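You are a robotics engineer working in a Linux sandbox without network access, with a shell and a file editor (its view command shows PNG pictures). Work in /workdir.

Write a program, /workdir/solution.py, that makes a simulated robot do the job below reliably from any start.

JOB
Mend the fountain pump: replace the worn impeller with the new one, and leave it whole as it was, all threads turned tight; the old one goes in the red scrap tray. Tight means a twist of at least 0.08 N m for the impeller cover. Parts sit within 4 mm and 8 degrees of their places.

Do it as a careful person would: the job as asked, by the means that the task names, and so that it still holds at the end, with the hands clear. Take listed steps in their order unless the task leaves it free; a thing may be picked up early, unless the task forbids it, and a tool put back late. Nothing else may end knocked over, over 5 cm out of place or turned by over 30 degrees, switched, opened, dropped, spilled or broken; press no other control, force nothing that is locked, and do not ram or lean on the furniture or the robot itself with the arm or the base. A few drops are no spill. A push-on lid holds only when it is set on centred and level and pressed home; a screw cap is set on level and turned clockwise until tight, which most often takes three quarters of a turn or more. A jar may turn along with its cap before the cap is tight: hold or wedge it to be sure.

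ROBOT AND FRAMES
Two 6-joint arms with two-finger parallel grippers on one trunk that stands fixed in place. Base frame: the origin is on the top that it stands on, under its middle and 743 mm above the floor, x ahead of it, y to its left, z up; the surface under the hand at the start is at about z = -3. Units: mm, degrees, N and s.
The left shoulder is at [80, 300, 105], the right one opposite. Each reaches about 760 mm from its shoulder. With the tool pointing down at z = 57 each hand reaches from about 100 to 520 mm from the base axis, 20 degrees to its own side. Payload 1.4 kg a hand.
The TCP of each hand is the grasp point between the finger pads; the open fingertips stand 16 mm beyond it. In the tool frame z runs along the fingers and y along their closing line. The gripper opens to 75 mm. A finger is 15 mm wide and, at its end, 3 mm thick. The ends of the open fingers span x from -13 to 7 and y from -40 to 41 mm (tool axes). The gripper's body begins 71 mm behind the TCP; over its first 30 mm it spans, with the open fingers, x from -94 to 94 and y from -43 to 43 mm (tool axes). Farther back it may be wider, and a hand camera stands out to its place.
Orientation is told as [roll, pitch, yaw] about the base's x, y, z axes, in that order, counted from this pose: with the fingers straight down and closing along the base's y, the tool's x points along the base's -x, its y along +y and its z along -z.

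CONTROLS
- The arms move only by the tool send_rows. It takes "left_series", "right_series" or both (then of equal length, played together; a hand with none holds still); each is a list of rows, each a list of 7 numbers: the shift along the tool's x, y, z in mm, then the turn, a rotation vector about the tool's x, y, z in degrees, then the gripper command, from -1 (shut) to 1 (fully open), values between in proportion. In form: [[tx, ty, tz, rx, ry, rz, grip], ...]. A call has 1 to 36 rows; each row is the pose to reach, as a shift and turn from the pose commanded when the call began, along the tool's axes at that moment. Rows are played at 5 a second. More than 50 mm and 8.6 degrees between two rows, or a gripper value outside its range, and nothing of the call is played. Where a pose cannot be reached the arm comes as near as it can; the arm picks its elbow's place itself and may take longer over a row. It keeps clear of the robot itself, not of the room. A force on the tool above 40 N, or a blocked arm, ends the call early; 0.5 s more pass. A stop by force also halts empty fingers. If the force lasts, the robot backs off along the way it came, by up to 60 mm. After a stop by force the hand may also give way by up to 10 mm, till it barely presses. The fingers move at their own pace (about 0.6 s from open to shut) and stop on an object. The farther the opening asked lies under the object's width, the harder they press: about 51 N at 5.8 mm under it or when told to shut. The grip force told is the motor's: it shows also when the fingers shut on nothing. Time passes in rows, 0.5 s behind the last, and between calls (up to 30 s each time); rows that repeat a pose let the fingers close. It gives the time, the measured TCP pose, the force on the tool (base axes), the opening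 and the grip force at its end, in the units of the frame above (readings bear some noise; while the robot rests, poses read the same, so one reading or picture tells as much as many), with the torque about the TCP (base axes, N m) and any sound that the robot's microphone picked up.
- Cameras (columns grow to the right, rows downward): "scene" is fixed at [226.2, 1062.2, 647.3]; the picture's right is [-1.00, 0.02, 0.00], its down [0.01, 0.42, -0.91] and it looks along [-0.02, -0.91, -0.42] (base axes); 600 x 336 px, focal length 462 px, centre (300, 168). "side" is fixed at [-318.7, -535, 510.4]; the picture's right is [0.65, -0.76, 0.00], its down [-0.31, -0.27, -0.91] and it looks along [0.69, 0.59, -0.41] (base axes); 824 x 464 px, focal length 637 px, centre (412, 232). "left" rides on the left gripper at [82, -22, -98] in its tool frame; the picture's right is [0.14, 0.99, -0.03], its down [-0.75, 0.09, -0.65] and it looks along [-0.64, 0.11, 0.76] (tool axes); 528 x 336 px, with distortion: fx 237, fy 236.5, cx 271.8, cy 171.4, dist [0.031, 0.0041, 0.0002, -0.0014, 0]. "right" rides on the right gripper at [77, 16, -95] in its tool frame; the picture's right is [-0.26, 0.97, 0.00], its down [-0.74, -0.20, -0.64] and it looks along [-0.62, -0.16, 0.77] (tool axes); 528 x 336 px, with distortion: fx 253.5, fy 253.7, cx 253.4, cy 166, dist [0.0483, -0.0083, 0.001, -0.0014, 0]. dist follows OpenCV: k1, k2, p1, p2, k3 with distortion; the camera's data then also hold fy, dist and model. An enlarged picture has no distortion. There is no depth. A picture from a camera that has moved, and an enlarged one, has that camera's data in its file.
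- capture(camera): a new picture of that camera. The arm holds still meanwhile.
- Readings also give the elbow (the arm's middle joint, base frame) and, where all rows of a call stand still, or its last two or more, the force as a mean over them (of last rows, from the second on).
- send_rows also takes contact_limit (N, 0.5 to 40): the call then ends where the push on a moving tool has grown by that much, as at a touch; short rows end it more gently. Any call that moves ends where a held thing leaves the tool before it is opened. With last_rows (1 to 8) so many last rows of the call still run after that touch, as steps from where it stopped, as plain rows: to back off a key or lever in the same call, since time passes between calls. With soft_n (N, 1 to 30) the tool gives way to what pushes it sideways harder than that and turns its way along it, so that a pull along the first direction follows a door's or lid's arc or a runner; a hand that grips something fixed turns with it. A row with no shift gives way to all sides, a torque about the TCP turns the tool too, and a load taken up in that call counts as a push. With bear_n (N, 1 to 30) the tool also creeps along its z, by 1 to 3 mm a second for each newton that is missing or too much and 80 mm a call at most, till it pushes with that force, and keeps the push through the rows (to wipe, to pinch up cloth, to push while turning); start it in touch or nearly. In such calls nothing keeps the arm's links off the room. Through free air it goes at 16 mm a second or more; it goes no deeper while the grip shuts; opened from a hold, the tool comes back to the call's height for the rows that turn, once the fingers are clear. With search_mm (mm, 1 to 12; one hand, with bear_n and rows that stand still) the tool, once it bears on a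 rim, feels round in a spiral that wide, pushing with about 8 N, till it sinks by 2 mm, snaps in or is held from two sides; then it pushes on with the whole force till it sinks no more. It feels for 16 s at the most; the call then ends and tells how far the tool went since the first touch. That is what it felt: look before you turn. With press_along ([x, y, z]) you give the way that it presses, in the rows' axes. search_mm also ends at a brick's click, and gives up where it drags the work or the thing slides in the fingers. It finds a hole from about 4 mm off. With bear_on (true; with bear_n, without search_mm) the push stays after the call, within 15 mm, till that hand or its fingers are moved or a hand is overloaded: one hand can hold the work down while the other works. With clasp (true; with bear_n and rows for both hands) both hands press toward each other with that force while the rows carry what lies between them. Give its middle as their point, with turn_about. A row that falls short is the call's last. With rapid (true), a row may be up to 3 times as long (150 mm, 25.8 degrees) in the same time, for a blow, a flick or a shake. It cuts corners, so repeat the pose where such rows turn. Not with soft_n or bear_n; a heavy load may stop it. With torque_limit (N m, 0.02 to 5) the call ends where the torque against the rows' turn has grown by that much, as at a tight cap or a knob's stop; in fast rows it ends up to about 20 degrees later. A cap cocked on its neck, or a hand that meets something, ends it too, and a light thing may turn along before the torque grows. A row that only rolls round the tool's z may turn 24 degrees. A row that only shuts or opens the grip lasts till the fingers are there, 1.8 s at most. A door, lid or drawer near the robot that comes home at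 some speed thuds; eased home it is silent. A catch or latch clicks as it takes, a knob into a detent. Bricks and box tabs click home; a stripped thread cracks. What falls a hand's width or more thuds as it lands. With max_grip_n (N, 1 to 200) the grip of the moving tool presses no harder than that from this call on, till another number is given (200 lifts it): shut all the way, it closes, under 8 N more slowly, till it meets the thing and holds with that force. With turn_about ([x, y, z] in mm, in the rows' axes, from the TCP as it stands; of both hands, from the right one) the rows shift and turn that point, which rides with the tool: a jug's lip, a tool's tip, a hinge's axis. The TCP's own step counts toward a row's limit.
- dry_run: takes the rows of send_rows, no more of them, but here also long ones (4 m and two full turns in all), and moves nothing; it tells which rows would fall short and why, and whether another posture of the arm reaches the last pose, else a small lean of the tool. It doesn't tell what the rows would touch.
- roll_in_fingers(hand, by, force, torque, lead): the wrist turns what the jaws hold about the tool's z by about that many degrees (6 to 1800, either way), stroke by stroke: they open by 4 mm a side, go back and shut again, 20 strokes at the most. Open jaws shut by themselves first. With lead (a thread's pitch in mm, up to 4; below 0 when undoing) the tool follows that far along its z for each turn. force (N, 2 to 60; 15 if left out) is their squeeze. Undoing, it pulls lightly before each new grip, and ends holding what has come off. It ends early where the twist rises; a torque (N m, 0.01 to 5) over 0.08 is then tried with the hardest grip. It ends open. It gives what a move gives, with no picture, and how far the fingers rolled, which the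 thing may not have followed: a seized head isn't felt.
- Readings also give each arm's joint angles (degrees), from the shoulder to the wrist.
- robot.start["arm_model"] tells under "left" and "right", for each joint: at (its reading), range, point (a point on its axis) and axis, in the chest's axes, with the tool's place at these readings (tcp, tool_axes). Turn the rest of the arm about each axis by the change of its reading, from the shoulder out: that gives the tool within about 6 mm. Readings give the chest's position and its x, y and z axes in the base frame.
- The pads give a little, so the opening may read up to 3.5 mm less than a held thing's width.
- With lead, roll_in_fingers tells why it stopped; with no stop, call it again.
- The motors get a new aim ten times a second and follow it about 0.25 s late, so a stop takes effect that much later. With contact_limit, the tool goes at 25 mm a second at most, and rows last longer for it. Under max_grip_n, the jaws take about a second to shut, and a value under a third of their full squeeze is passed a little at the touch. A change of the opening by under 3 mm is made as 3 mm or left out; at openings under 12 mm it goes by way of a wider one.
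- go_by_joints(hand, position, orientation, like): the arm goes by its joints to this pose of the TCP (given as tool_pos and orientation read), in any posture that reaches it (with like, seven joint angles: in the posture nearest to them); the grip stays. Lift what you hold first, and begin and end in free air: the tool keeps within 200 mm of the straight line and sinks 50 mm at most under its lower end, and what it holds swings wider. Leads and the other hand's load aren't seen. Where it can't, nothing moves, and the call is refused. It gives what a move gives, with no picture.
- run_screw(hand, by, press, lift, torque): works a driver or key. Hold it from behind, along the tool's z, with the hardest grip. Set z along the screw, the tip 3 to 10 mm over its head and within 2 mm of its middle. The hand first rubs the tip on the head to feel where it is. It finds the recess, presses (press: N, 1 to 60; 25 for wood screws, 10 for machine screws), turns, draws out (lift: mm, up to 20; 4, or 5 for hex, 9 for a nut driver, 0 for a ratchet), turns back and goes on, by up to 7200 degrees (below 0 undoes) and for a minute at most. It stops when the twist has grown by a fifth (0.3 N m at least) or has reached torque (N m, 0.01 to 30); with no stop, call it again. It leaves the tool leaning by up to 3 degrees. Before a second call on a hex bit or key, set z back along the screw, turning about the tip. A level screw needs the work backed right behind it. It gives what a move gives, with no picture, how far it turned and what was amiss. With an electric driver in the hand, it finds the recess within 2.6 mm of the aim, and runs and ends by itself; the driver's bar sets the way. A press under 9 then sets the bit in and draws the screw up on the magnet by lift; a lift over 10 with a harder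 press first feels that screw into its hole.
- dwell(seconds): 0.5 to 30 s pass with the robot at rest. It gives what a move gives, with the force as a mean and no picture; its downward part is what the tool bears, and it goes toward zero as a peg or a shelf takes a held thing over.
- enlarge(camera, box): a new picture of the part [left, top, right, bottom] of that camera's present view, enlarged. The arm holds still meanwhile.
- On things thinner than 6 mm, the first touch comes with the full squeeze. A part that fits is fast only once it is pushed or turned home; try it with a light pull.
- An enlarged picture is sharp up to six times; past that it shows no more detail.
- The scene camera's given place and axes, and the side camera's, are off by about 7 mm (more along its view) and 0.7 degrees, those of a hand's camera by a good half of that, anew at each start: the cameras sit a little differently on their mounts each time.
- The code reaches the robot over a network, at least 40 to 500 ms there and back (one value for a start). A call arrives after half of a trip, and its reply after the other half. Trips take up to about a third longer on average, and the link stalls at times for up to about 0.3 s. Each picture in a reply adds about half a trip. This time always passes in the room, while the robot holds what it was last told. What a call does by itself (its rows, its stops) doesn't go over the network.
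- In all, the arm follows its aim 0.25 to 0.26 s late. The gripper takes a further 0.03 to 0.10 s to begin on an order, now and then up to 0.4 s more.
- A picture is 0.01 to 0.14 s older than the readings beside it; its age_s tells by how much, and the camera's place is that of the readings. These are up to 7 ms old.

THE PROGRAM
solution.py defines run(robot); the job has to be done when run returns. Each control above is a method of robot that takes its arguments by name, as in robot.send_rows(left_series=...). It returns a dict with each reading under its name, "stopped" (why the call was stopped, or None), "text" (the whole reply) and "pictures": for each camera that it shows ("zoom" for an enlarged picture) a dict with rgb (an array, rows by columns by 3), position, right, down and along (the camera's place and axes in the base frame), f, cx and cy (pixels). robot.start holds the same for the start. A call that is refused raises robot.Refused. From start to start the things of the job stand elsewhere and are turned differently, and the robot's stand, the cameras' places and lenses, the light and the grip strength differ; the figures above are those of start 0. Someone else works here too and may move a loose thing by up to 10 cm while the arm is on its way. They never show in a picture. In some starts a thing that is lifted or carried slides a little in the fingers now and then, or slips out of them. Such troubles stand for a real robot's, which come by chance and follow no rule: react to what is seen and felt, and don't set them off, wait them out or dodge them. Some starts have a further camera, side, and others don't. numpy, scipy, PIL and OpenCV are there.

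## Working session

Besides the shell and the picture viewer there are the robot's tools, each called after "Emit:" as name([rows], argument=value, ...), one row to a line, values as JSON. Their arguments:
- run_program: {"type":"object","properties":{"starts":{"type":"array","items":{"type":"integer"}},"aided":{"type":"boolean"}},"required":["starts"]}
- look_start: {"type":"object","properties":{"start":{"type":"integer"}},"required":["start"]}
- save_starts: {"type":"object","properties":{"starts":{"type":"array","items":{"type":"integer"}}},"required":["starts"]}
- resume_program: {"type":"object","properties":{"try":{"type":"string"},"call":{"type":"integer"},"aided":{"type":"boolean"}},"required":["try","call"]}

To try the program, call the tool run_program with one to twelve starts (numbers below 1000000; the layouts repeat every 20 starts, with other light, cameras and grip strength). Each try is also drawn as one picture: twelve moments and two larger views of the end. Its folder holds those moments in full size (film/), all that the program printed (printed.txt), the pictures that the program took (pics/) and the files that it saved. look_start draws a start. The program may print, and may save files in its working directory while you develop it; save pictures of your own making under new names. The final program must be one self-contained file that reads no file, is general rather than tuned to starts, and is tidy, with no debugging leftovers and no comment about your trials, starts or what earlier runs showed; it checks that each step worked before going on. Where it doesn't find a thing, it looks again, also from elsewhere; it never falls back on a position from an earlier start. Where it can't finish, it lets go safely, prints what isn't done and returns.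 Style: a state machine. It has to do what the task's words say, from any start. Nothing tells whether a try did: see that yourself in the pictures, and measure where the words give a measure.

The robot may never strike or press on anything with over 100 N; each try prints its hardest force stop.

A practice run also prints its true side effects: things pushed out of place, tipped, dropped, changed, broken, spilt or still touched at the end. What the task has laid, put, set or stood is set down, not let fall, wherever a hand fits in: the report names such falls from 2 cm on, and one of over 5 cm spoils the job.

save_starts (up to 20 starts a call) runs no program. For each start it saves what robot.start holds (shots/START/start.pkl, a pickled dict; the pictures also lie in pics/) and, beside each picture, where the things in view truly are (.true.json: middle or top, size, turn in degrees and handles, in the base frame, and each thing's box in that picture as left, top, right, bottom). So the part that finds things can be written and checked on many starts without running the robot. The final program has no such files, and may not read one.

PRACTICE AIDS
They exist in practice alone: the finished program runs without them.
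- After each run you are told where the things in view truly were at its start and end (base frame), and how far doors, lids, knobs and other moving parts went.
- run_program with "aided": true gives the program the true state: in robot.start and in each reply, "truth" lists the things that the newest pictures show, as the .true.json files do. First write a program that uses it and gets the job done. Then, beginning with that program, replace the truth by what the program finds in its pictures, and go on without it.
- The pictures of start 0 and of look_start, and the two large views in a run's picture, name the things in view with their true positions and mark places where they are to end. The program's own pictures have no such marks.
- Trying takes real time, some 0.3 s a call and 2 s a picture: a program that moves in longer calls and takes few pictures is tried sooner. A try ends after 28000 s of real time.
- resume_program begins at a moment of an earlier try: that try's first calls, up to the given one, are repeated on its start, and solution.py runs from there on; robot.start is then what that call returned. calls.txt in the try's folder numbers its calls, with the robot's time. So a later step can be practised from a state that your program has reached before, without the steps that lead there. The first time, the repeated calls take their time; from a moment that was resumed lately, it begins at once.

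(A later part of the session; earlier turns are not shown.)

```bash
cd /workdir && cat src/i_job.py; ls src dev; cat dev/build.py
```

```text
# --------------------------------------------------------------------- job

TAKE_OFF, SCRAP, FIT = "take off", "scrap", "fit"
STEPS = [(TAKE_OFF, CAGE), (TAKE_OFF, COVER), (TAKE_OFF, BUSH), (SCRAP, WORN),
         (FIT, NEW), (FIT, BUSH), (FIT, COVER), (FIT, CAGE)]
PATIENCE = 10   # setbacks that one step may have
STROKE = 100    # the hand turns the cover between this yaw and its opposite
TIGHT = 0.22    # N m by which the cover's twist has to grow beyond its drag

# Where a hand looks from, round by round: bearing, reach, height and lean.
LOOKOUTS = ([(35, 200, 195, 15)],
            [(0, 150, 135, 3), (65, 150, 135, 3)],
            [(0, 240, 195, 15), (25, 320, 180, 15), (45, 360, 175, 15), (65, 320, 180, 15)])


class Job:
    """The state machine. Each state is a method that returns the next one, or raises Setback."""

    def __init__(self, robot):
        self.link, self.bench = Link(robot), Bench()
        self.hands = [Hand(self.link, side, self.bench) for side in ("left", "right")]
        self.hand = self.hands[0]
        self.steps = list(STEPS)
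        self.surveyed = False
        self.setbacks = 0
        self.plan = None

    def run(self):
        state = self.survey
        state = getattr(self, getattr(DEV, "first", "survey"))  #DEV
        while state:
            dev_state(self, state.__name__)  #DEV
            try:
                state = state()
            except Exception as trouble:
                print(f"{state.__name__}: {trouble}")
                dev_trouble(trouble)  #DEV
                self.setbacks += 1
                state = self.recover if self.setbacks <= PATIENCE else self.finish

    @property
    def action(self):
        return self.steps[0][0]

    @property
    def part(self):
        return self.steps[0][1]

    # -- finding things

    def use(self, hand):
        """Move the other hand out of this one's way."""
        for other in self.hands:
            if other is not hand:
                other.rest()
        return hand

    def nearest(self, *points):
        return sorted(self.hands, key=lambda hand: max(hand.distance(point) for point in points))

    def look_on_shaft(self, part):
        """The fit of a part that is somewhere along the shaft, or None."""
        seat = self.bench.seat(part)
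        hand = self.use(self.nearest(seat.p)[0])
        hand.face(part, Pose(self.bench.mouth(part)))
        fits = [hand.measure(part, seat.raised(height), 3, 2, 3)
                for height in np.arange(0, part.mouth - part.seat + 3, 6)]
        fit = max(fits, key=lambda fit: fit.quality)
        return fit if fit.quality > FOUND + 0.1 and self.bench.on_shaft(fit.pose) else None

    def look_round(self, part, fallen):
        """The fit of a part, looked for with each hand and from several places, or None."""
        known = self.bench.places.get(part)
        hands = self.nearest(known.p if known else self.hand.arm.foot)
        for lookouts, hand in product(LOOKOUTS, sorted(hands, key=lambda hand: not hand.calibrated)):
            for pose in filter(None, (hand.lookout(*lookout) for lookout in lookouts)):
                self.use(hand).travel(pose)
                fit = hand.spot(part, fallen)
                if fit:
                    return fit
        return None

    def search(self, part):
        loose = part not in (*self.bench.stack, TRAY)
        fit = self.look_on_shaft(part) if loose and self.surveyed and part is self.part else None
        fit = fit or self.look_round(part, fallen=loose)
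        if not fit:
            raise Setback(f"the {part.name} is nowhere to be seen")
        self.bench.note(part, fit.pose)
        if part in self.bench.stack and self.surveyed:
            self.find_nozzle()

    def find_nozzle(self):
        """See which way the pump's body lies from its shaft."""
        place = self.bench.places[MOTOR]
        hand = self.use(self.nearest(place.p)[0])
        hand.face(MOTOR)
        place.R = turn(UP * heading(hand.measure(MOTOR, place, 1, rise=0.5).pose.R[:, 0]))

    def find(self, part):
        """Look closely at a part with the working hand, and search for it if it is not where it was."""
        for _ in range(3):
            self.use(self.hand).face(part)
            fit = self.hand.sight(part, 16)
            if fit:
                return fit
            self.search(part)
        raise Setback(f"the {part.name} cannot be made out")

    def way(self):
        """How far the part has to be lifted, and the points that it has to be taken to after that."""
        place, mouth = self.bench.places[self.part], self.bench.mouth(self.part)
        height = mouth[2] + 14 - place.p[2] if self.bench.on_shaft(place) else 30
        tray = self.bench.places[TRAY].p
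        return height, {TAKE_OFF: [], SCRAP: [tray, tray + 45 * UP],
                        FIT: [mouth + 22 * UP, self.bench.seat(self.part).p]}[self.action]

    def vane_pairs(self, fit):
        """The headings of the opposite vanes to take an impeller by. Of the worn one, only whole ones will do."""
        whole = fit.shown[-24:].reshape(2, 3, 4).mean(2).min(0)
        pairs = heading(fit.pose.R[:, 0]) + 60 * np.argsort(-whole)
        dev_log("  vanes", self.part.name, np.sort(whole)[::-1], (pairs - heading(self.bench.places[MOTOR].R[:, 0])) % 180)  #DEV
        if self.hand.fumbles:
            return pairs[[(self.hand.fumbles - 1) % 3]]
        return pairs if self.part is NEW else pairs[:2]

    # -- states

    def survey(self):
        """Find the pump, calibrate both hands on it, then find the new impeller and the tray."""
        for hand in self.hands:
            if not self.bench.places:
                hand.arm.line(Pose(hand.arm.foot + [200, 0, 145], hand.arm.pose.R), step=25)
            hand.rest()
        self.search(CAGE)
        for hand in self.hands:
            if not hand.calibrated:
                self.use(hand).calibrate()
            if not hand.calibrated and self.setbacks < 2:
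                raise Setback(f"the {hand.arm.side} hand's views of the pump do not agree")
        self.find_nozzle()
        self.search(NEW)
        self.search(TRAY)
        self.surveyed, self.setbacks = True, 0
        return self.locate

    def locate(self):
        """Find the part of the present step, and choose the hand and the grip for it."""
        bench, part = self.bench, self.part
        if part not in bench.places:
            self.search(part)
        for self.hand in self.nearest(bench.places[part].p, *self.way()[1]):
            if self.action == TAKE_OFF and not bench.free_spots(self.hand.arm.foot):
                continue
            fit = self.find(part)
            if fit.pose.upright:
                turns = self.vane_pairs(fit) if part.shape.period else None
                self.plan = self.hand.plan_grip(part, *self.way(), turns)
            elif part is WORN:
                self.plan = self.hand.plan_turn(part, [self.find(TRAY).pose.at(TRAY_FLOOR * UP)], [fit.pose.tilt])
            else:
                tilts = (0, 10, 18, part.lying, part.lying + 15, part.lying + 30)
                self.plan = self.hand.plan_turn(part, bench.free_spots(self.hand.arm.foot), tilts)
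            if self.plan:
                return self.grip if fit.pose.upright else self.pick_up_fallen
        raise Setback(f"neither hand can get at the {part.name}")

    def pick_up_fallen(self):
        """Stand a fallen part up, or lay it so that it can be stood up next. The worn impeller goes in the tray."""
        pose, spot, R = self.plan
        self.hand.seize(self.part, pose)
        self.hand.lift(30)
        self.hand.set_down(spot, R)
        if self.part is WORN:
            return self.check_scrapped
        self.bench.take(self.part)
        fit = self.hand.spot(self.part, fallen=True)
        if fit:
            self.bench.note(self.part, fit.pose)
        self.setbacks += 1
        return self.locate if self.setbacks <= PATIENCE else self.finish

    def grip(self):
        self.hand.seize(self.part, self.plan)
        return self.unscrew if self.part is COVER and self.bench.on_shaft(self.hand.held) else self.lift

    def unscrew(self):
        """Turn the cover back, pulling lightly, until it comes up."""
        hand = self.hand
        for _ in range(6):
            if hand.comes_up(10):
                hand.twist(-hand.yaw, force=0)
                self.bench.places[COVER] = hand.held
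                return self.lift
            hand.regrip(-STROKE)
            for by in (4, 6, 10, *[20] * 9):
                if hand.twist(by, force=-2) > 0.55:
                    break
        raise Setback(f"the {COVER.name} does not come off")

    def lift(self):
        self.hand.lift(self.way()[0])
        return {TAKE_OFF: self.put_aside, SCRAP: self.scrap, FIT: self.put_on}[self.action]

    def put_aside(self):
        self.use(self.hand).park()
        if not self.hand.sight(self.part, 8):
            raise Setback(f"the {self.part.name} does not stand where it was set down")
        return self.advance if self.action == TAKE_OFF else self.locate

    def scrap(self):
        self.hand.set_down(self.find(TRAY).pose.at(TRAY_FLOOR * UP))
        return self.check_scrapped

    def check_scrapped(self):
        self.find(TRAY)
        if not self.bench.in_tray(WORN.footing((self.hand.sight(WORN, 12) or self.find(WORN)).pose)):
            raise Setback(f"the {WORN.name} is not in the tray")
        return self.advance

    def put_on(self):
        """Bring the held part over the shaft and start it on, feeling round if it catches."""
        self.find(self.bench.stack[-1])
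        self.hand.travel(self.hand.carrying(self.bench.mouth(self.part) + 20 * UP))
        outward = 1.4 * unit((self.hand.held.p - self.hand.arm.foot) * [1, 1, 0])
        for miss in (0 * outward, *(turn(UP * angle) @ outward for angle in (0, 180, 90, 270))):
            if self.hand.thread(miss):
                return self.press_home
        raise Setback(f"the {self.part.name} does not go onto the pump")

    def press_home(self):
        snapped = self.hand.press_home()
        if self.part is CAGE and not snapped:
            if self.hand.comes_up(7):
                raise Setback(f"the {CAGE.name} does not hold")
            self.hand.press_home()
        return self.tighten if self.part is COVER else self.check_seated

    def tighten(self):
        """Turn the cover clockwise, in shorter steps as it stiffens, until it is tight."""
        hand, felt = self.hand, [0.08] * 3
        for _ in range(4):
            while hand.yaw > -STROKE:
                drag = np.percentile(felt, 40)
                felt.append(hand.twist(-2.5 if max(felt[-2:]) > drag + 0.06 else -6, force=4))
                if felt[-1] > drag + TIGHT:
                    dev_log("  tight", drag, np.array(felt[-12:]))  #DEV
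                    return self.check_seated
            hand.regrip(STROKE)
        raise Setback(f"the {COVER.name} does not get tight")

    def check_seated(self):
        self.hand.release()
        seat = self.bench.seat(self.part)
        fit = self.hand.measure(self.part, Pose(seat.p, self.bench.places[self.part].R), 5, 2, 3)
        dev_log("  seated", self.part.name, fit.quality, fit.pose.p - seat.p, fit.pose.tilt)  #DEV
        if fit.quality < FOUND or fit.pose.p[2] > seat.p[2] + 2.2 or fit.pose.tilt > 4:
            raise Setback(f"the {self.part.name} is not down on its seat")
        self.bench.stack.append(self.part)
        self.bench.note(self.part, fit.pose)
        return self.advance

    def advance(self):
        self.steps.pop(0)
        self.setbacks = 0
        return self.locate if self.steps else self.finish

    def recover(self):
        """Get clear after a setback. A part that is still held is set down, to be gripped afresh."""
        for hand in self.hands:
            hand.withdraw()
        if not self.surveyed:
            return self.survey
        if self.hand.part:
            return self.scrap if self.action == SCRAP and self.setbacks < 3 else self.put_aside
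        return self.locate

    def finish(self):
        """Leave the hands empty and clear, and tell what is not done."""
        for hand in self.hands:
            with suppress(Exception):
                hand.withdraw()
                if hand.part:
                    hand.park()
            with suppress(Exception):
                hand.rest()
        undone = ", ".join(f"{action} the {part.name}" for action, part in self.steps)
        print(f"Not done: {undone}." if undone else "The pump is mended.")


def run(robot):
    Job(robot).run()


dev:
build.py
c_cage.py
c_finger.py
c_hand.py
c_kin.py
c_parts.py
c_tray.py
calib.py
devlog.py
e1.py
e2.py
e3.py
e4.py
e5.py
e6.py
e7.py
e8.py
e9.py
ed.py
jlib.py
kin.py
layouts.py
lib.py
m.py
mock.py
mocks.sh
plot.py
resume.py
t1.py
t2.py
t3.py
t4.py
t_scan.py
t_turn.py
vis.py
x1.py
xlib.py

src:
a_head.py
b_shape.py
c_parts.py
d_view.py
e_arm.py
f_eye.py
g_bench.py
h_hand.py
i_job.py
"""build.py dev [extra files] | final"""
import sys,glob
src=''.join(open(f).read() for f in sorted(glob.glob('/workdir/src/*.py')))
if sys.argv[1]=='final':
    out=''.join(l for l in src.splitlines(True) if '#DEV' not in l).rstrip('\n')+'\n'
else:
    out=src+open('/workdir/dev/devlog.py').read()+'DEV.on=True\n'+''.join(open(f).read() for f in sys.argv[2:])
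open('/workdir/solution.py','w').write(out); compile(out,'solution.py','exec')
```

```bash
cd /workdir && cat dev/devlog.py dev/lib.py dev/resume.py dev/ed.py; cat dev/mock.py dev/mocks.sh; ls runs | tail -15; ls runs/019_start1 | head -50
```

```text
import pickle as _pk, time as _time, traceback as _tb
np.set_printoptions(precision=2,suppress=True,linewidth=200)
class DEV:
    log=None; calls=0; t=0; truth={}; n=0; on=False
def dev_log(*a,level=1):
    if not DEV.on: return
    if DEV.log is None: DEV.log=open('log.txt','w')
    print(' ' if level==1 else '~',DEV.calls,*[round(float(x),2) if isinstance(x,(float,np.floating)) else x for x in a],file=DEV.log,flush=True)
def dev_reply(control,args,reply):
    DEV.calls+=1; DEV.t=reply.get('t',DEV.t)
    for t in reply.get('truth') or []: DEV.truth[t['name']]=t
    x=[l for l in reply['text'].split('\n') if l and not l.startswith(('t:','left_','right_','chest','left joints','right joints'))]
    if x and control!='enlarge': dev_log('   TEXT',x)
def dev_draw(v,items,size=(400,340),txt=''):
    px=[]
    for sh,pose in items:
        P,p,_,_=v.edges(sh,pose,sh.width/25); px.append(p[~v.blind(P)])
    a=np.vstack(px); a=a[v.contains(a,-20)]
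    if len(a)<3: a=np.array([[0,0],v.size])
    c=(a.min(0)+a.max(0))/2; k=min(np.array(size)/(1.3*(a.max(0)-a.min(0))+30)); o=np.array(size)/2-k*c
    im=cv2.warpAffine(np.ascontiguousarray(v.rgb[...,::-1]),np.c_[np.eye(2)*k,o],size,flags=cv2.INTER_CUBIC); im=(255*np.clip(im/max(1,np.percentile(im,99.5)),0,1)**.7).astype(np.uint8)
    for p,col in zip(px,[(0,0,255),(0,255,255),(255,0,255),(255,255,0)]):
        for u in p: cv2.circle(im,tuple(int(round(a*16)) for a in np.clip(u*k+o,-50,2000)),12,col,-1,cv2.LINE_AA,4)
    cv2.putText(im,txt,(4,14),0,.45,(0,255,255),1,cv2.LINE_AA)
    return im
def dev_name(shape): return getattr(shape,'name',str(shape.width))
def dev_pack(v): return dict(rgb=v.rgb,cam=(v.camera.p,v.camera.R),f=v.focal,c=v.centre,screens=[(dict(vars(s)),p.p,p.R) for s,p in v.screens],truth=dict(DEV.truth))
def dev_unshape(d): s=Shape.__new__(Shape); vars(s).update(d); return s
def dev_unpack(d):
    v=View(d['rgb'],Pose(*d['cam']),d['f'],d['c'],[(dev_unshape(s),Pose(p,R)) for s,p,R in d['screens']]); v.d=d; return v
def dev_view(v,name):
    if not DEV.on: return
    _pk.dump(dev_pack(v),open(f'v{DEV.calls:03d}_{name}.pkl','wb')); cv2.imwrite(f'v{DEV.calls:03d}_{name}.jpg',v.rgb[...,::-1])
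def dev_fit(v,shape,guess,fit,args):
    if not DEV.on: return
    DEV.n+=1; n=f'f{DEV.calls:03d}_{DEV.n}_{dev_name(shape)}'
    dev_log('   fit',n,'q',fit.quality,'at',fit.pose.p,'d',fit.pose.p-guess.p,'tilt',np.degrees(fit.pose.axis[:2]))
    _pk.dump(dict(dev_pack(v),shape=dict(vars(shape)),guess=(guess.p,guess.R),fit=(fit.pose.p,fit.pose.R),q=fit.quality,args=args),open(n+'.pkl','wb'))
    cv2.imwrite(n+'.jpg',dev_draw(v,[(shape,fit.pose)],txt=f'{n} q{fit.quality:.2f}'))
def dev_truth(*ks): dev_log('   TRUTH',[(k,t['centre'],t['tilt'],t['yaw']) for k,t in DEV.truth.items() if 'centre' in t and any(a in k for a in ks)])
def dev_snap(hand,name):
    if not DEV.on: return
    c=hand.bench.seat(MOTOR); v=hand.eye.look(c.at([0,0,35]),50); n=f's{DEV.calls:03d}_{name}'
    cv2.imwrite(n+'.jpg',dev_draw(v,[(hand.part.shape,hand.held),(WELL.shape,c)],txt=n))
def dev_state(job,name):
    if not DEV.on: return
    dev_log('STATE',name,job.steps and job.part.name,'t',DEV.t,'cpu',round(_time.process_time())); P=lambda p:p and (p.p.tolist(),p.R.tolist())
    d=dict(arm_model=job.link.readings['arm_model'],chest=job.link.readings['chest position'],calls=DEV.calls,state=name,steps=len(job.steps),surveyed=job.surveyed,hand=job.hands.index(job.hand),stack=[p.name for p in job.bench.stack],places={k.name:P(v) for k,v in job.bench.places.items()},
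      hands=[dict(cal=h.calibrated,part=h.part and h.part.name,grasp=P(h.grasp),mount=P(h.eye.mount),lens=(P(h.eye.lens.camera),float(h.eye.lens.focal),h.eye.lens.centre.tolist()),offsets=h.arm.offsets.tolist(),shift=h.arm.shift.tolist(),aim=h.arm.aim.tolist(),grip=float(h.arm.grip)) for h in job.hands])
    if name in('locate','recover','put_on','scrap','put_aside','tighten'): open(f'state_{DEV.calls:03d}_{name}.txt','w').write(repr(d))
def dev_restore(robot,d):
    parts={p.name:p for p in (CAGE,COVER,BUSH,WORN,NEW,WELL,MOTOR,TRAY)}; P=lambda a:a and Pose(a[0],np.array(a[1]))
    robot.start.setdefault('arm_model',d['arm_model']); robot.start.setdefault('chest position',d['chest'])
    robot.start['pictures']={s:dict(rgb=np.zeros((336,528,3),np.uint8),position=[0,0,0],right=[1,0,0],down=[0,1,0],along=[0,0,1],f=1,cx=0,cy=0) for s in('left','right')}
    job=Job(robot); DEV.calls=d['calls']; job.bench.stack=[parts[n] for n in d['stack']]; job.bench.places={parts[k]:P(v) for k,v in d['places'].items()}
    for h,e in zip(job.hands,d['hands']):
        h.calibrated=e['cal']; h.part=parts.get(e['part']); h.grasp=P(e['grasp']); h.eye.mount=P(e['mount']); h.eye.lens=View(h.eye.lens.rgb,P(e['lens'][0]),*e['lens'][1:])
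        a=h.arm; a.offsets,a.shift,a.aim,a.grip=np.array(e['offsets']),np.array(e['shift']),np.array(e['aim']),e['grip']
    job.steps=STEPS[-d['steps']:]; job.surveyed=d['surveyed']; job.hand=job.hands[d['hand']]; DEV.first=d['state']
    return job
def dev_trouble(e):
    dev_log('TROUBLE',repr(e),' '.join(f'{f.name}:{f.lineno}' for f in _tb.extract_tb(e.__traceback__)[1:]))
    if not isinstance(e,Setback): print('BUG',' '.join(f'{f.name}:{f.lineno}' for f in _tb.extract_tb(e.__traceback__)[1:]))
import pickle,sys,glob,time; sys.path.insert(0,'/workdir/dev')
for f in sorted(glob.glob('/workdir/src/*.py'))+['/workdir/dev/devlog.py']: exec(compile(open(f).read(),f,'exec'))
from plot import plot,grid
def ld(f):
    v=dev_unpack(pickle.load(open(f,'rb'))); v.name=f; return v
"""resume.py statefile [state] [extra.py]: build solution.py that resumes there"""
import sys,pickle,re,os,subprocess
f=sys.argv[1]; d=eval(open(f).read().replace('np.True_','True').replace('np.False_','False'))
if 'arm_model' not in d:
    s=pickle.load(open('/workdir/shots/%s/start.pkl'%re.search(r'start(\d+)',f).group(1),'rb')); d['arm_model']=s['arm_model']; d['chest']=s['chest position']
if len(sys.argv)>2 and sys.argv[2]!='-': d['state']=sys.argv[2]
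open('/tmp/res.py','w').write(f'\nDEV_D={d!r}\ndef run(robot): dev_restore(robot,DEV_D).run()\n')
subprocess.run(['python3','/workdir/dev/build.py','dev','/tmp/res.py']+sys.argv[3:]); print('try',os.path.basename(os.path.dirname(f)),'call',d['calls'])
def sub(f,*pairs):
    p='/workdir/src/'+f+'.py'; s=open(p).read()
    for a,b in zip(pairs[::2],pairs[1::2]):
        assert s.count(a)==1,(s.count(a),a); s=s.replace(a,b)
    open(p,'w').write(s)
def put(f,name,text):
    """replace a whole def (method or function) by text"""
    import re
    p='/workdir/src/'+f+'.py'; s=open(p).read(); m=re.search(r'^( *)def '+name+r'\(',s,re.M); ind=len(m.group(1))
    e=re.compile(r'\n+(?= {0,%d}\S)|\n+\Z'%ind).search(s,m.end())
    open(p,'w').write(s[:m.start()]+text.strip('\n')+s[e.start():] if text else s[:m.start()]+s[e.end():])
"""mock.py first last [move]: planning only, with a perfect arm and perfect sight"""
from lib import *
import traceback,io,contextlib
class Mock:
    class Refused(Exception): pass
    def __init__(s,n,move):
        s.rng=np.random.default_rng(n); s.start=pickle.load(open(f'/workdir/shots/{n%20}/start.pkl','rb')); s.move=move
        import json
        T={t['name']:t for f in glob.glob(f'/workdir/shots/{n%20}/pics/*.true.json') for t in json.load(open(f))['things']}
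        P=lambda k,z:Pose([*T[k]['centre'][:2],z],turn(UP*T[k]['yaw']))
        s.w={p:P('strainer cage',DECK+p.seat) for p in(MOTOR,WELL,WORN,BUSH,COVER,CAGE)}; s.w[NEW]=P('new impeller',0); s.w[TRAY]=P('scrap tray',0); s.leaf=P('pump leaflet',0)
        s.w[WORN].R=turn(UP*s.rng.uniform(0,360))
        s.pose={h:Pose(s.start[h+'_tool_pos'],Rotation.from_euler('xyz',s.start[h+'_orientation'],degrees=True).as_matrix()@FINGERS_DOWN) for h in('left','right')}
        s.ch={h:Chain(s.start['arm_model'][h],np.array(s.start['chest position'])) for h in s.pose}; s.q={h:s.ch[h].home for h in s.pose}
        s.off={h:s.rng.normal(0,[0,.5,.7,2.5,1.3,2]) for h in s.pose}
        s.width={h:75. for h in s.pose}; s.hold={h:None for h in s.pose}; s.rows=0; s.calls=0; s.job=None; s.turned=0; s.least=(99,); s.lleaf=(999,); s.ymax=0; s.drops=[]; s.text=''; s.turns=0
    def floor(s,p): return 4*(norm((p-s.w[TRAY].p)[:2])<50)
    def hand(s,h): return s.job.hands[h=='right']
    def true(s,h): a=s.hand(h).arm; return a.forward(s.q[h]+a.offsets)
    def reply(s):
        o=dict(stopped=None,text=s.text,t=0); s.calls+=1; s.text=''
        for h,p in s.pose.items():
            p=s.ch[h].forward(s.q[h])
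            o.update({h+'_tool_pos':p.p,h+'_orientation':Rotation.from_matrix(p.R@FINGERS_DOWN).as_euler('xyz',degrees=True),h+'_joint angles':np.insert(s.q[h],2,0),h+'_grip_width':s.width[h]})
        return o
    def send_rows(s,left_series=None,right_series=None,**k):
        h='left' if left_series else 'right'; rows=left_series or right_series; p0=s.pose[h]; last=np.zeros(7); assert len(rows)<=36
        for r in np.array(rows):
            assert norm(r[:3]-last[:3])<50 and norm(turn_vector(turn(r[3:6])@turn(last[3:6]).T))<8.6; last=r; s.rows+=1
            s.pose[h]=p0@Pose(r[:3],turn(r[3:6])); q=s.ch[h].solve(s.pose[h],s.q[h],-.5); assert q is not None,('unreachable',s.q[h]); s.q[h]=q; T=s.true(h)
            if s.hold[h]:
                p,g=s.hold[h]; new=T@g; on=norm((new.p-s.w[MOTOR].p)[:2])<8; floor=DECK+p.seat if on else s.floor(p.footing(new))
                fix=new.shifted(UP*max(0,floor-p.span(new)[0]))
                if p is COVER and on and (s.turned<360 or new.p[2]<DECK+4):
                    t=s.turned+wrap(heading(new.R[:,0])-heading(s.w[p].R[:,0])); s.turned=np.clip(t,0,360)
                    fix=Pose([*new.p[:2],DECK+s.turned/120],turn(UP*max(0,-t))@new.R) if s.turned<360 or new.p[2]<DECK+3 else fix
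                if p is CAGE and on and new.p[2]<DECK-1 and len(s.job.steps)==1: s.text='heard: snap'
                a=s.hand(h).arm; q=a.chain.solve((fix@g.inverse).shifted(-a.shift),q+a.offsets,-20)-a.offsets; s.q[h]=q; s.w[p]=new=fix
                if 'drop' in s.move and not on and p.span(new)[0]>15 and s.rng.random()<.004 and len(s.drops)<2:
                    for k in range(99):
                        x=p.resting(s.rng.choice([0,p.lying,p.lying,p.lying,180*(p is not BUSH)]),s.rng.uniform(0,360)).shifted(new.p*[1,1,0]+turn(UP*s.rng.uniform(0,360))[0]*s.rng.uniform(0,90)); B=Bench(); B.places={o:y for o,y in s.w.items() if o is not p}
                        if min(norm(x.at([0,0,p.height/2])[:2]-c)-r for c,r,_ in B.obstacles())>p.radius+12 and s.leaf.inverse.at(x.p)[1]<-96-p.radius-10: break
                    s.w[p]=x; s.hold[h]=None; s.width[h]=0; s.drops.append(f'{p.name[-5:]} {x.p.round()} {x.tilt:.0f} {heading(x.axis):.0f}'); s.pose[h]=s.ch[h].forward(s.q[h]); return dict(s.reply(),stopped='slip')
            if s.calls>4:
                B=Bench(); B.places={p:x for p,x in s.w.items() if norm((x.p-T.at(TIP))[:2])>25 or p is MOTOR}
                for x in s.hold.values(): x and B.places.pop(x[0],0)
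                pts=T.at(s.hand(h).body(s.width[h]))
                if norm((s.w[MOTOR].p-T.at(TIP))[:2])>12 and pts[:,2].min()>8: s.least=min(s.least,(round(B.clearance(pts[pts[:,2]>20])),s.state))
                l=s.leaf.inverse.at(pts); s.lleaf=min(s.lleaf,(round(np.maximum((-96+l[:,2]*.45-l[:,1])*.9,abs(l[:,0])-210).min()),s.state)); s.ymax=max(s.ymax,abs(pts[:,1]).max())
        w=(rows[-1][6]+1)*37.5; T=s.true(h)
        if w>1:
            if s.hold[h]:
                p=s.hold[h][0]; x=s.w[p]
                if x.tilt>3: s.w[p]=p.resting(0 if x.tilt<25 else p.lying if x.tilt<150 else 180,heading(x.axis)).shifted(p.footing(x)-(x.axis*[1,1,0]*p.waist if x.tilt<25 else 0))
            s.hold[h]=None; s.width[h]=w
        elif not s.hold[h]:
            c=[p for p in(CAGE,COVER,BUSH,WORN,NEW) if norm(s.w[p].at([0,0,p.hold if s.w[p].upright else p.waist])-T.at(TIP))<7]
            s.width[h]=2*c[0].radius-1.4 if c else 0; s.hold[h]=(c[0],T.inverse@s.w[c[0]]) if c else None
        return s.reply()
    def enlarge(s,camera,box):
        o=s.reply(); l=s.hand(camera).eye.lens; c=s.ch[camera].forward(s.q[camera])@l.camera
        assert min(box)>=0 and box[2]<=528 and box[3]<=336 and box[2]>box[0]+8,box
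        o['pictures']={'zoom':dict(rgb=np.full((336,528,3),128,np.uint8),position=c.p,right=c.R[:,0],down=c.R[:,1],along=c.R[:,2],f=l.focal,cx=l.centre[0],cy=l.centre[1])}; return o
def vis(v,shape):
    p=next(p for p in M.w if p.shape is shape); pose=M.w[p]; P,px,_,_=v.edges(shape,pose,shape.width/6)
    w=View(v.rgb,v.camera,v.focal,v.centre,[v.screens[0]]+[(o.shape,x) for o,x in M.w.items() if o not in(p,TRAY,WELL)])
    return p,pose,(v.contains(px)&~w.blind(P)).mean()
def locate(v,shape,guess,reach,tilt=.5,rise=2):
    if shape.width==30: return Fit(guess,.9,0)
    p,pose,k=vis(v,shape); shown=np.ones(32)
    if p is WORN: shown[-24:]=np.repeat([0,1,1,0,1,1],4)
    return Fit(Pose(pose.p.copy(),pose.R),.7*min(1,k/.6)*(k>.3)*(norm(pose.p-guess.p)<reach+3+2*rise),shown)
def scan(v,shape,att,tiles):
    p,pose,k=vis(v,shape); return [pose] if k>.55 and norm(pose.p-v.camera.p)<600 and norm((tiles-pose.p)[:,:2]).min()<70 else []
def cal(e,*a): e.arm.offsets=M.off[e.arm.side]
View.locate=locate; View.scan=scan; Eye.calibrate=cal; Arm.FRICTION=np.zeros(6); Arm.STIFFNESS=np.ones(6)*1e3
def dev_state(job,name):
    M.job=job; M.state=name
    M.turns+=name=='pick_up_fallen'
    if 'move' in M.move and name=='locate' and M.rng.random()<.25:
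        c=[p for p in(CAGE,COVER,BUSH,NEW,TRAY) if M.w[p].p[2]<3 and not(p is TRAY and M.w[WORN].p[2]<10)]
        if not c: return
        p=c[M.rng.integers(len(c))]
        for k in range(30):
            x=M.w[p].shifted(turn(UP*M.rng.uniform(0,360))[0]*M.rng.uniform(30,100)); B=Bench(); B.places={o:y for o,y in M.w.items() if o is not p}
            if min(norm(x.p[:2]-c)-r for c,r,_ in B.obstacles())>p.radius+20 and M.leaf.inverse.at(x.p)[1]<-96-p.radius-20: M.w[p]=x; break
import lib; lib.dev_state=dev_state; lib.dev_log=lambda *a,**k:0
for n in range(int(sys.argv[1]),int(sys.argv[2])):
    M=Mock(n,' '.join(sys.argv[3:])); t0=time.time(); err=''; out=io.StringIO()
    try:
        with contextlib.redirect_stdout(out): run(M)
    except Exception as e: err=f'{M.state}: {e!r} '+' '.join(f'{f.name}:{f.lineno}' for f in traceback.extract_tb(e.__traceback__)[2:])
    ok=all(norm(M.w[p].p-M.w[MOTOR].at([0,0,p.seat]))<2 for p in(NEW,BUSH,COVER,CAGE)) and norm(M.w[WORN].p-M.w[TRAY].p)<45 and M.turned<1
    print(n,'ok' if ok else 'FAIL',M.calls,M.rows,f'{time.time()-t0:.0f}s',*M.least,'leaf',*M.lleaf,'y',round(M.ymax),err,M.drops,M.turns,' | '.join(dict.fromkeys(l[-75:] for l in out.getvalue().split('\n') if l and 'slip' not in l and 'mended' not in l and 'Not done' not in l))[:300],flush=True)
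export OMP_NUM_THREADS=1 OPENBLAS_NUM_THREADS=1; m=$(( ($1+$2)/2 ))
python3 /workdir/dev/mock.py $1 $m $3 > /tmp/0 2>&1 & python3 /workdir/dev/mock.py $m $2 $3 > /tmp/1 2>&1; wait; cat /tmp/0 /tmp/1
017_start7
017_start8
018_start8
019_start0
019_start1
019_start10
019_start11
019_start12
019_start19
019_start2
019_start3
019_start4
019_start5
019_start6
019_start9
calls.txt
f007_1_cage.jpg
f007_1_cage.pkl
f008_2_30.jpg
f008_2_30.pkl
f010_3_cage.jpg
f010_3_cage.pkl
f012_4_cage.jpg
f012_4_cage.pkl
f014_5_cage.jpg
f014_5_cage.pkl
f016_6_cage.jpg
f016_6_cage.pkl
f018_7_cage.jpg
f018_7_cage.pkl
f020_8_cage.jpg
f020_8_cage.pkl
f022_9_cage.jpg
f022_9_cage.pkl
f024_10_cage.jpg
f024_10_cage.pkl
f024_11_cage.jpg
f024_11_cage.pkl
f024_12_cage.jpg
f024_12_cage.pkl
f024_13_cage.jpg
f024_13_cage.pkl
f024_14_cage.jpg
f024_14_cage.pkl
f024_15_cage.jpg
f024_15_cage.pkl
f024_16_cage.jpg
f024_16_cage.pkl
f024_17_cage.jpg
f024_17_cage.pkl
f024_18_cage.jpg
f024_18_cage.pkl
f026_19_30.jpg
f026_19_30.pkl
f028_20_cage.jpg
f028_20_cage.pkl
f030_21_cage.jpg
f030_21_cage.pkl
f032_22_cage.jpg
f032_22_cage.pkl
f034_23_cage.jpg
f034_23_cage.pkl
f037_24_cage.jpg
f037_24_cage.pkl
f039_25_cage.jpg
```

```bash
cd /workdir && for s in 0 2 5 11 19 3; do echo "== $s"; grep -E "tight|seated|threaded|pressed|pull|TROUBLE|shut on|down |over mouth" runs/019_start$s/log.txt | grep -v "^~" | cut -c1-170 | head -60; done 2>/dev/null | head -150
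```

```text
== 0
  63   shut on strainer cage 56.4 hand moved [ 0.87  0.79 -0.1 ]
  74   down [ 0.1   0.36 -2.87]
  87   shut on impeller cover 48.0 hand moved [0.3 0.3 0. ]
  88   pull 10 0.42
  98   shut on impeller cover 48.4 hand moved [-0.08 -0.3   0.  ]
  111   pull 10 0.64
  118   shut on impeller cover 47.6 hand moved [ 0.4  -0.4  -0.03]
  131   pull 10 11.2
  144   down [-0.88 -0.55 -1.75]
  158   shut on shaft bush 14.8 hand moved [0.39 0.3  0.  ]
  170   down [-1.24 -0.11 -3.36]
  193   shut on worn impeller 32.0 hand moved [ 1.3  -1.9   1.38]
  211   down [ 0.33  0.32 -5.58]
  228   shut on new impeller 32.0 hand moved [-0.09 -0.29  0.  ]
  241   over mouth [0.38 0.46 6.38] [ 0.37 -0.41]
  248   threaded [ -0.31  -0.13 -19.15] [ 0.16 -0.12]
  261   pressed False [ 0.7  -1.28 -0.28] [-0.92  0.78]
  261 STATE check_seated new impeller t 457.6 cpu 70
  265   seated new impeller 0.71 [-0.07 -1.09  0.03] 1.03
  276   shut on shaft bush 13.2 hand moved [0.1 0.1 0. ]
  294   over mouth [0.04 0.13 6.32] [ 0.73 -0.2 ]
  299   threaded [ -0.87  -0.17 -10.36] [-0.85 -0.07]
  304   pressed False [-0.16 -0.64 -0.26] [-0.53  0.39]
  304 STATE check_seated shaft bush t 512.4 cpu 73
  308   seated shaft bush 0.79 [0.09 0.3  0.44] 0.81
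  320   shut on impeller cover 47.2 hand moved [ 0.  -0.   0.1]
  334   over mouth [ 0.   -0.22  6.26] [ 0.03 -0.77]
  339   threaded [-0.94  0.53 -9.95] [ 0.11 -0.03]
  348   pressed False [-0.32 -0.28  3.08] [0.48 0.58]
  348 STATE tighten impeller cover t 563.5 cpu 76
  372   shut on impeller cover 47.6 hand moved [-0.31  1.19  0.33]
  416   shut on impeller cover 48.0 hand moved [0.11 0.   0.11]
  441   tight 0.06 [0.15 0.18 0.16 0.15 0.19 0.23 0.16 0.24 0.2  0.24 0.23 0.38]
  441 STATE check_seated impeller cover t 689.1 cpu 77
  445   seated impeller cover 0.78 [-0.08 -0.43  0.47] 0.28
  454   shut on strainer cage 56.8 hand moved [0.   0.19 0.2 ]
  468   over mouth [-0.31  0.32  4.49] [0.42 0.09]
  473   threaded [ -0.43  -1.78 -12.95] [ 0.11 -0.05]
  487   pressed True [-1.98 -1.5   0.48] [-0.11  0.19]
  487 STATE check_seated strainer cage t 751.0 cpu 79
  491   seated strainer cage 0.65 [-1.22 -1.14  0.01] 0.11
== 2
  60   shut on strainer cage 57.0 hand moved [0.09 0.19 0.  ]
  71   down [-0.88  1.92  1.43]
  85   shut on impeller cover 48.2 hand moved [0.02 0.02 0.1 ]
  86   pull 10 1.44
  95   shut on impeller cover 48.2 hand moved [ 1.16 -0.24 -0.04]
  108   pull 10 1.48
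  118   shut on impeller cover 48.2 hand moved [ 0.42 -0.79  0.1 ]
  131   pull 10 7.49
  144   down [-1.28  0.99 -1.73]
  161   shut on shaft bush 14.3 hand moved [-0.18 -0.18  0.1 ]
  172   down [-0.2  -1.93  4.49]
  182 TROUBLE Setback('the worn impeller is no longer where it was') grip:1520 seize:1155
  197   shut on worn impeller 31.6 hand moved [0.7  0.2  0.73]
  209   down [ 6.41  1.62 -5.42]
  293 TROUBLE Setback('the new impeller cannot be made out') locate:1491 find:1444
  379 TROUBLE Setback('the new impeller cannot be made out') locate:1491 find:1444
  426   shut on new impeller 31.8 hand moved [ 0.26  0.24 -0.3 ]
  443   over mouth [0.25 0.53 5.42] [-0.12 -0.31]
  449   threaded [ 2.46 -0.81 -8.57] [-0.99  0.57]
  463   pressed False [ 2.22 -2.02 -0.4 ] [-0.78  0.5 ]
  463 STATE check_seated new impeller t 1284.2 cpu 746
  467   seated new impeller 0.76 [ 1.89 -1.83 -0.44] 0.87
  478   shut on shaft bush 13.4 hand moved [0.3 0.1 0.1]
  500   over mouth [ 0.43 -0.2   5.61] [-0.71 -0.49]
  505   threaded [-1.    0.1  -9.89] [-0.41 -0.3 ]
  511   pressed False [-1.75 -1.56 -0.14] [-0.47  0.22]
  511 STATE check_seated shaft bush t 1344.7 cpu 749
  515   seated shaft bush 0.82 [-1.35 -1.19 -0.03] 0.33
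  529   shut on impeller cover 48.2 hand moved [-0.   -0.12 -0.  ]
  543   over mouth [0.6  0.05 4.69] [0.45 0.02]
  548   threaded [ -1.29   0.58 -11.53] [ 0.26 -0.03]
  557   pressed False [0.07 0.35 3.12] [-0.26 -0.15]
  557 STATE tighten impeller cover t 1396.9 cpu 751
  587   shut on impeller cover 47.5 hand moved [-0.68  0.12 -0.05]
  641   shut on impeller cover 47.7 hand moved [-0.5   0.2   0.09]
  672   tight 0.08 [0.25 0.21 0.26 0.27 0.25 0.25 0.24 0.29 0.23 0.25 0.24 0.41]
  672 STATE check_seated impeller cover t 1546.4 cpu 752
  676   seated impeller cover 0.72 [ 0.56 -0.21  0.4 ] 0.62
  688   shut on strainer cage 57.1 hand moved [0.09 0.1  0.  ]
  700   over mouth [0.63 0.27 3.6 ] [ 0.66 -0.08]
  705   threaded [  1.57  -0.48 -15.32] [ 0.23 -0.07]
  716   pressed True [-0.79 -0.41  0.09] [-0.12  0.26]
  716 STATE check_seated strainer cage t 1599.8 cpu 754
  720   seated strainer cage 0.69 [-0.3  -0.42 -0.07] 0.26
== 5
  64   shut on strainer cage 57.1 hand moved [-0.67 -0.38 -0.4 ]
  75   down [ 1.18 -0.73  1.36]
  90   shut on impeller cover 47.9 hand moved [0.29 0.39 0.2 ]
  91   pull 10 0.84
  98   shut on impeller cover 47.9 hand moved [ 0.98  0.18 -0.12]
  111   pull 10 0.99
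  121   shut on impeller cover 47.9 hand moved [0.49 0.09 0.08]
  134   pull 10 12.43
  148   down [ 0.22 -0.53 -2.62]
  168   shut on shaft bush 15.0 hand moved [-0.1 -0.   0. ]
  180   down [ 1.37 -1.91 -2.35]
  197   shut on worn impeller 32.0 hand moved [-0.3 -0.2  0.7]
  208   down [ 3.72  0.37 -0.18]
  231   shut on new impeller 32.0 hand moved [-0.   0.1  0.1]
  251   over mouth [0.22 0.45 4.77] [ 0.92 -0.16]
  257   threaded [ 1.03  0.72 -8.71] [-0.38  0.33]
  278   pressed False [ 0.63 -0.75 -0.51] [-0.59  0.58]
  278 STATE check_seated new impeller t 540.0 cpu 73
  282   seated new impeller 0.75 [ 0.01 -1.22 -0.03] 0.98
  295   shut on shaft bush 13.3 hand moved [-0.09 -0.19 -0.  ]
  309   over mouth [-0.19  0.21  5.88] [1.03 0.04]
  314   threaded [ -0.02  -0.22 -11.24] [-0.22 -0.13]
  319   pressed False [ 0.43 -0.22 -0.82] [-0.24  0.11]
  319 STATE check_seated shaft bush t 601.7 cpu 76
  323   seated shaft bush 0.83 [0.38 0.23 0.07] 0.65
  332   shut on impeller cover 47.9 hand moved [ 0.   -0.38  0.  ]
  347   over mouth [0.27 0.24 5.53] [ 0.97 -0.36]
  352   threaded [  0.14  -0.42 -13.71] [ 0.16 -0.04]
  360   pressed False [ 0.03 -0.28  2.77] [-0.06  0.44]
  360 STATE tighten impeller cover t 660.5 cpu 79
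  386   shut on impeller cover 47.9 hand moved [-0.4   0.3   0.02]
  430   shut on impeller cover 47.3 hand moved [-0.69  0.21  0.12]
  445   tight 0.06 [0.07 0.07 0.07 0.16 0.08 0.2  0.13 0.17 0.13 0.17 0.2  0.29]
  445 STATE check_seated impeller cover t 793.3 cpu 80
  449   seated impeller cover 0.72 [ 0.82  0.29 -0.04] 0.75
  476   shut on strainer cage 56.4 hand moved [ 0.1 -0.   0. ]
  489   over mouth [ 0.09 -0.94  4.84] [ 0.56 -0.45]
  494   threaded [  0.68  -0.93 -12.9 ] [ 0.08 -0.19]
  508   pressed True [-0.27 -0.35  0.05] [-0.48  0.27]
  508 STATE check_seated strainer cage t 882.4 cpu 89
  512   seated strainer cage 0.68 [ 0.24 -0.22 -0.12] 0.11
== 11
  68   shut on strainer cage 56.9 hand moved [ 0.1  0.2 -0. ]
  79   down [-0.39  0.5   0.64]
  94   shut on impeller cover 47.6 hand moved [-0.  -0.   0.1]
  95   pull 10 0.7
  102   shut on impeller cover 47.6 hand moved [ 0.49 -0.2  -0.01]
  115   pull 10 0.73
  122   shut on impeller cover 48.4 hand moved [ 0.11 -0.9  -0.02]
  135   pull 10 9.11
  148   down [-0.32 -0.12 -1.97]
  163   shut on shaft bush 15.2 hand moved [-0.2  0.   0. ]
  175   down [-0.2  -1.05 -1.84]
  191   shut on worn impeller 32.0 hand moved [-0.28 -0.21  0.13]
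  203   down [-0.27  0.43 -4.78]
  222   shut on new impeller 32.0 hand moved [0.19 0.39 0.  ]
  237   over mouth [-0.18  0.17  5.55] [ 0.64 -0.31]
  243   threaded [ 0.62  0.39 -8.45] [-0.11  0.35]
  260   pressed False [ 1.72 -0.64 -0.45] [-0.43  0.48]
  260 STATE check_seated new impeller t 507.1 cpu 114
  264   seated new impeller 0.71 [ 1.34 -0.03 -0.25] 0.44
  276   shut on shaft bush 13.7 hand moved [ 0. -0.  0.]
```

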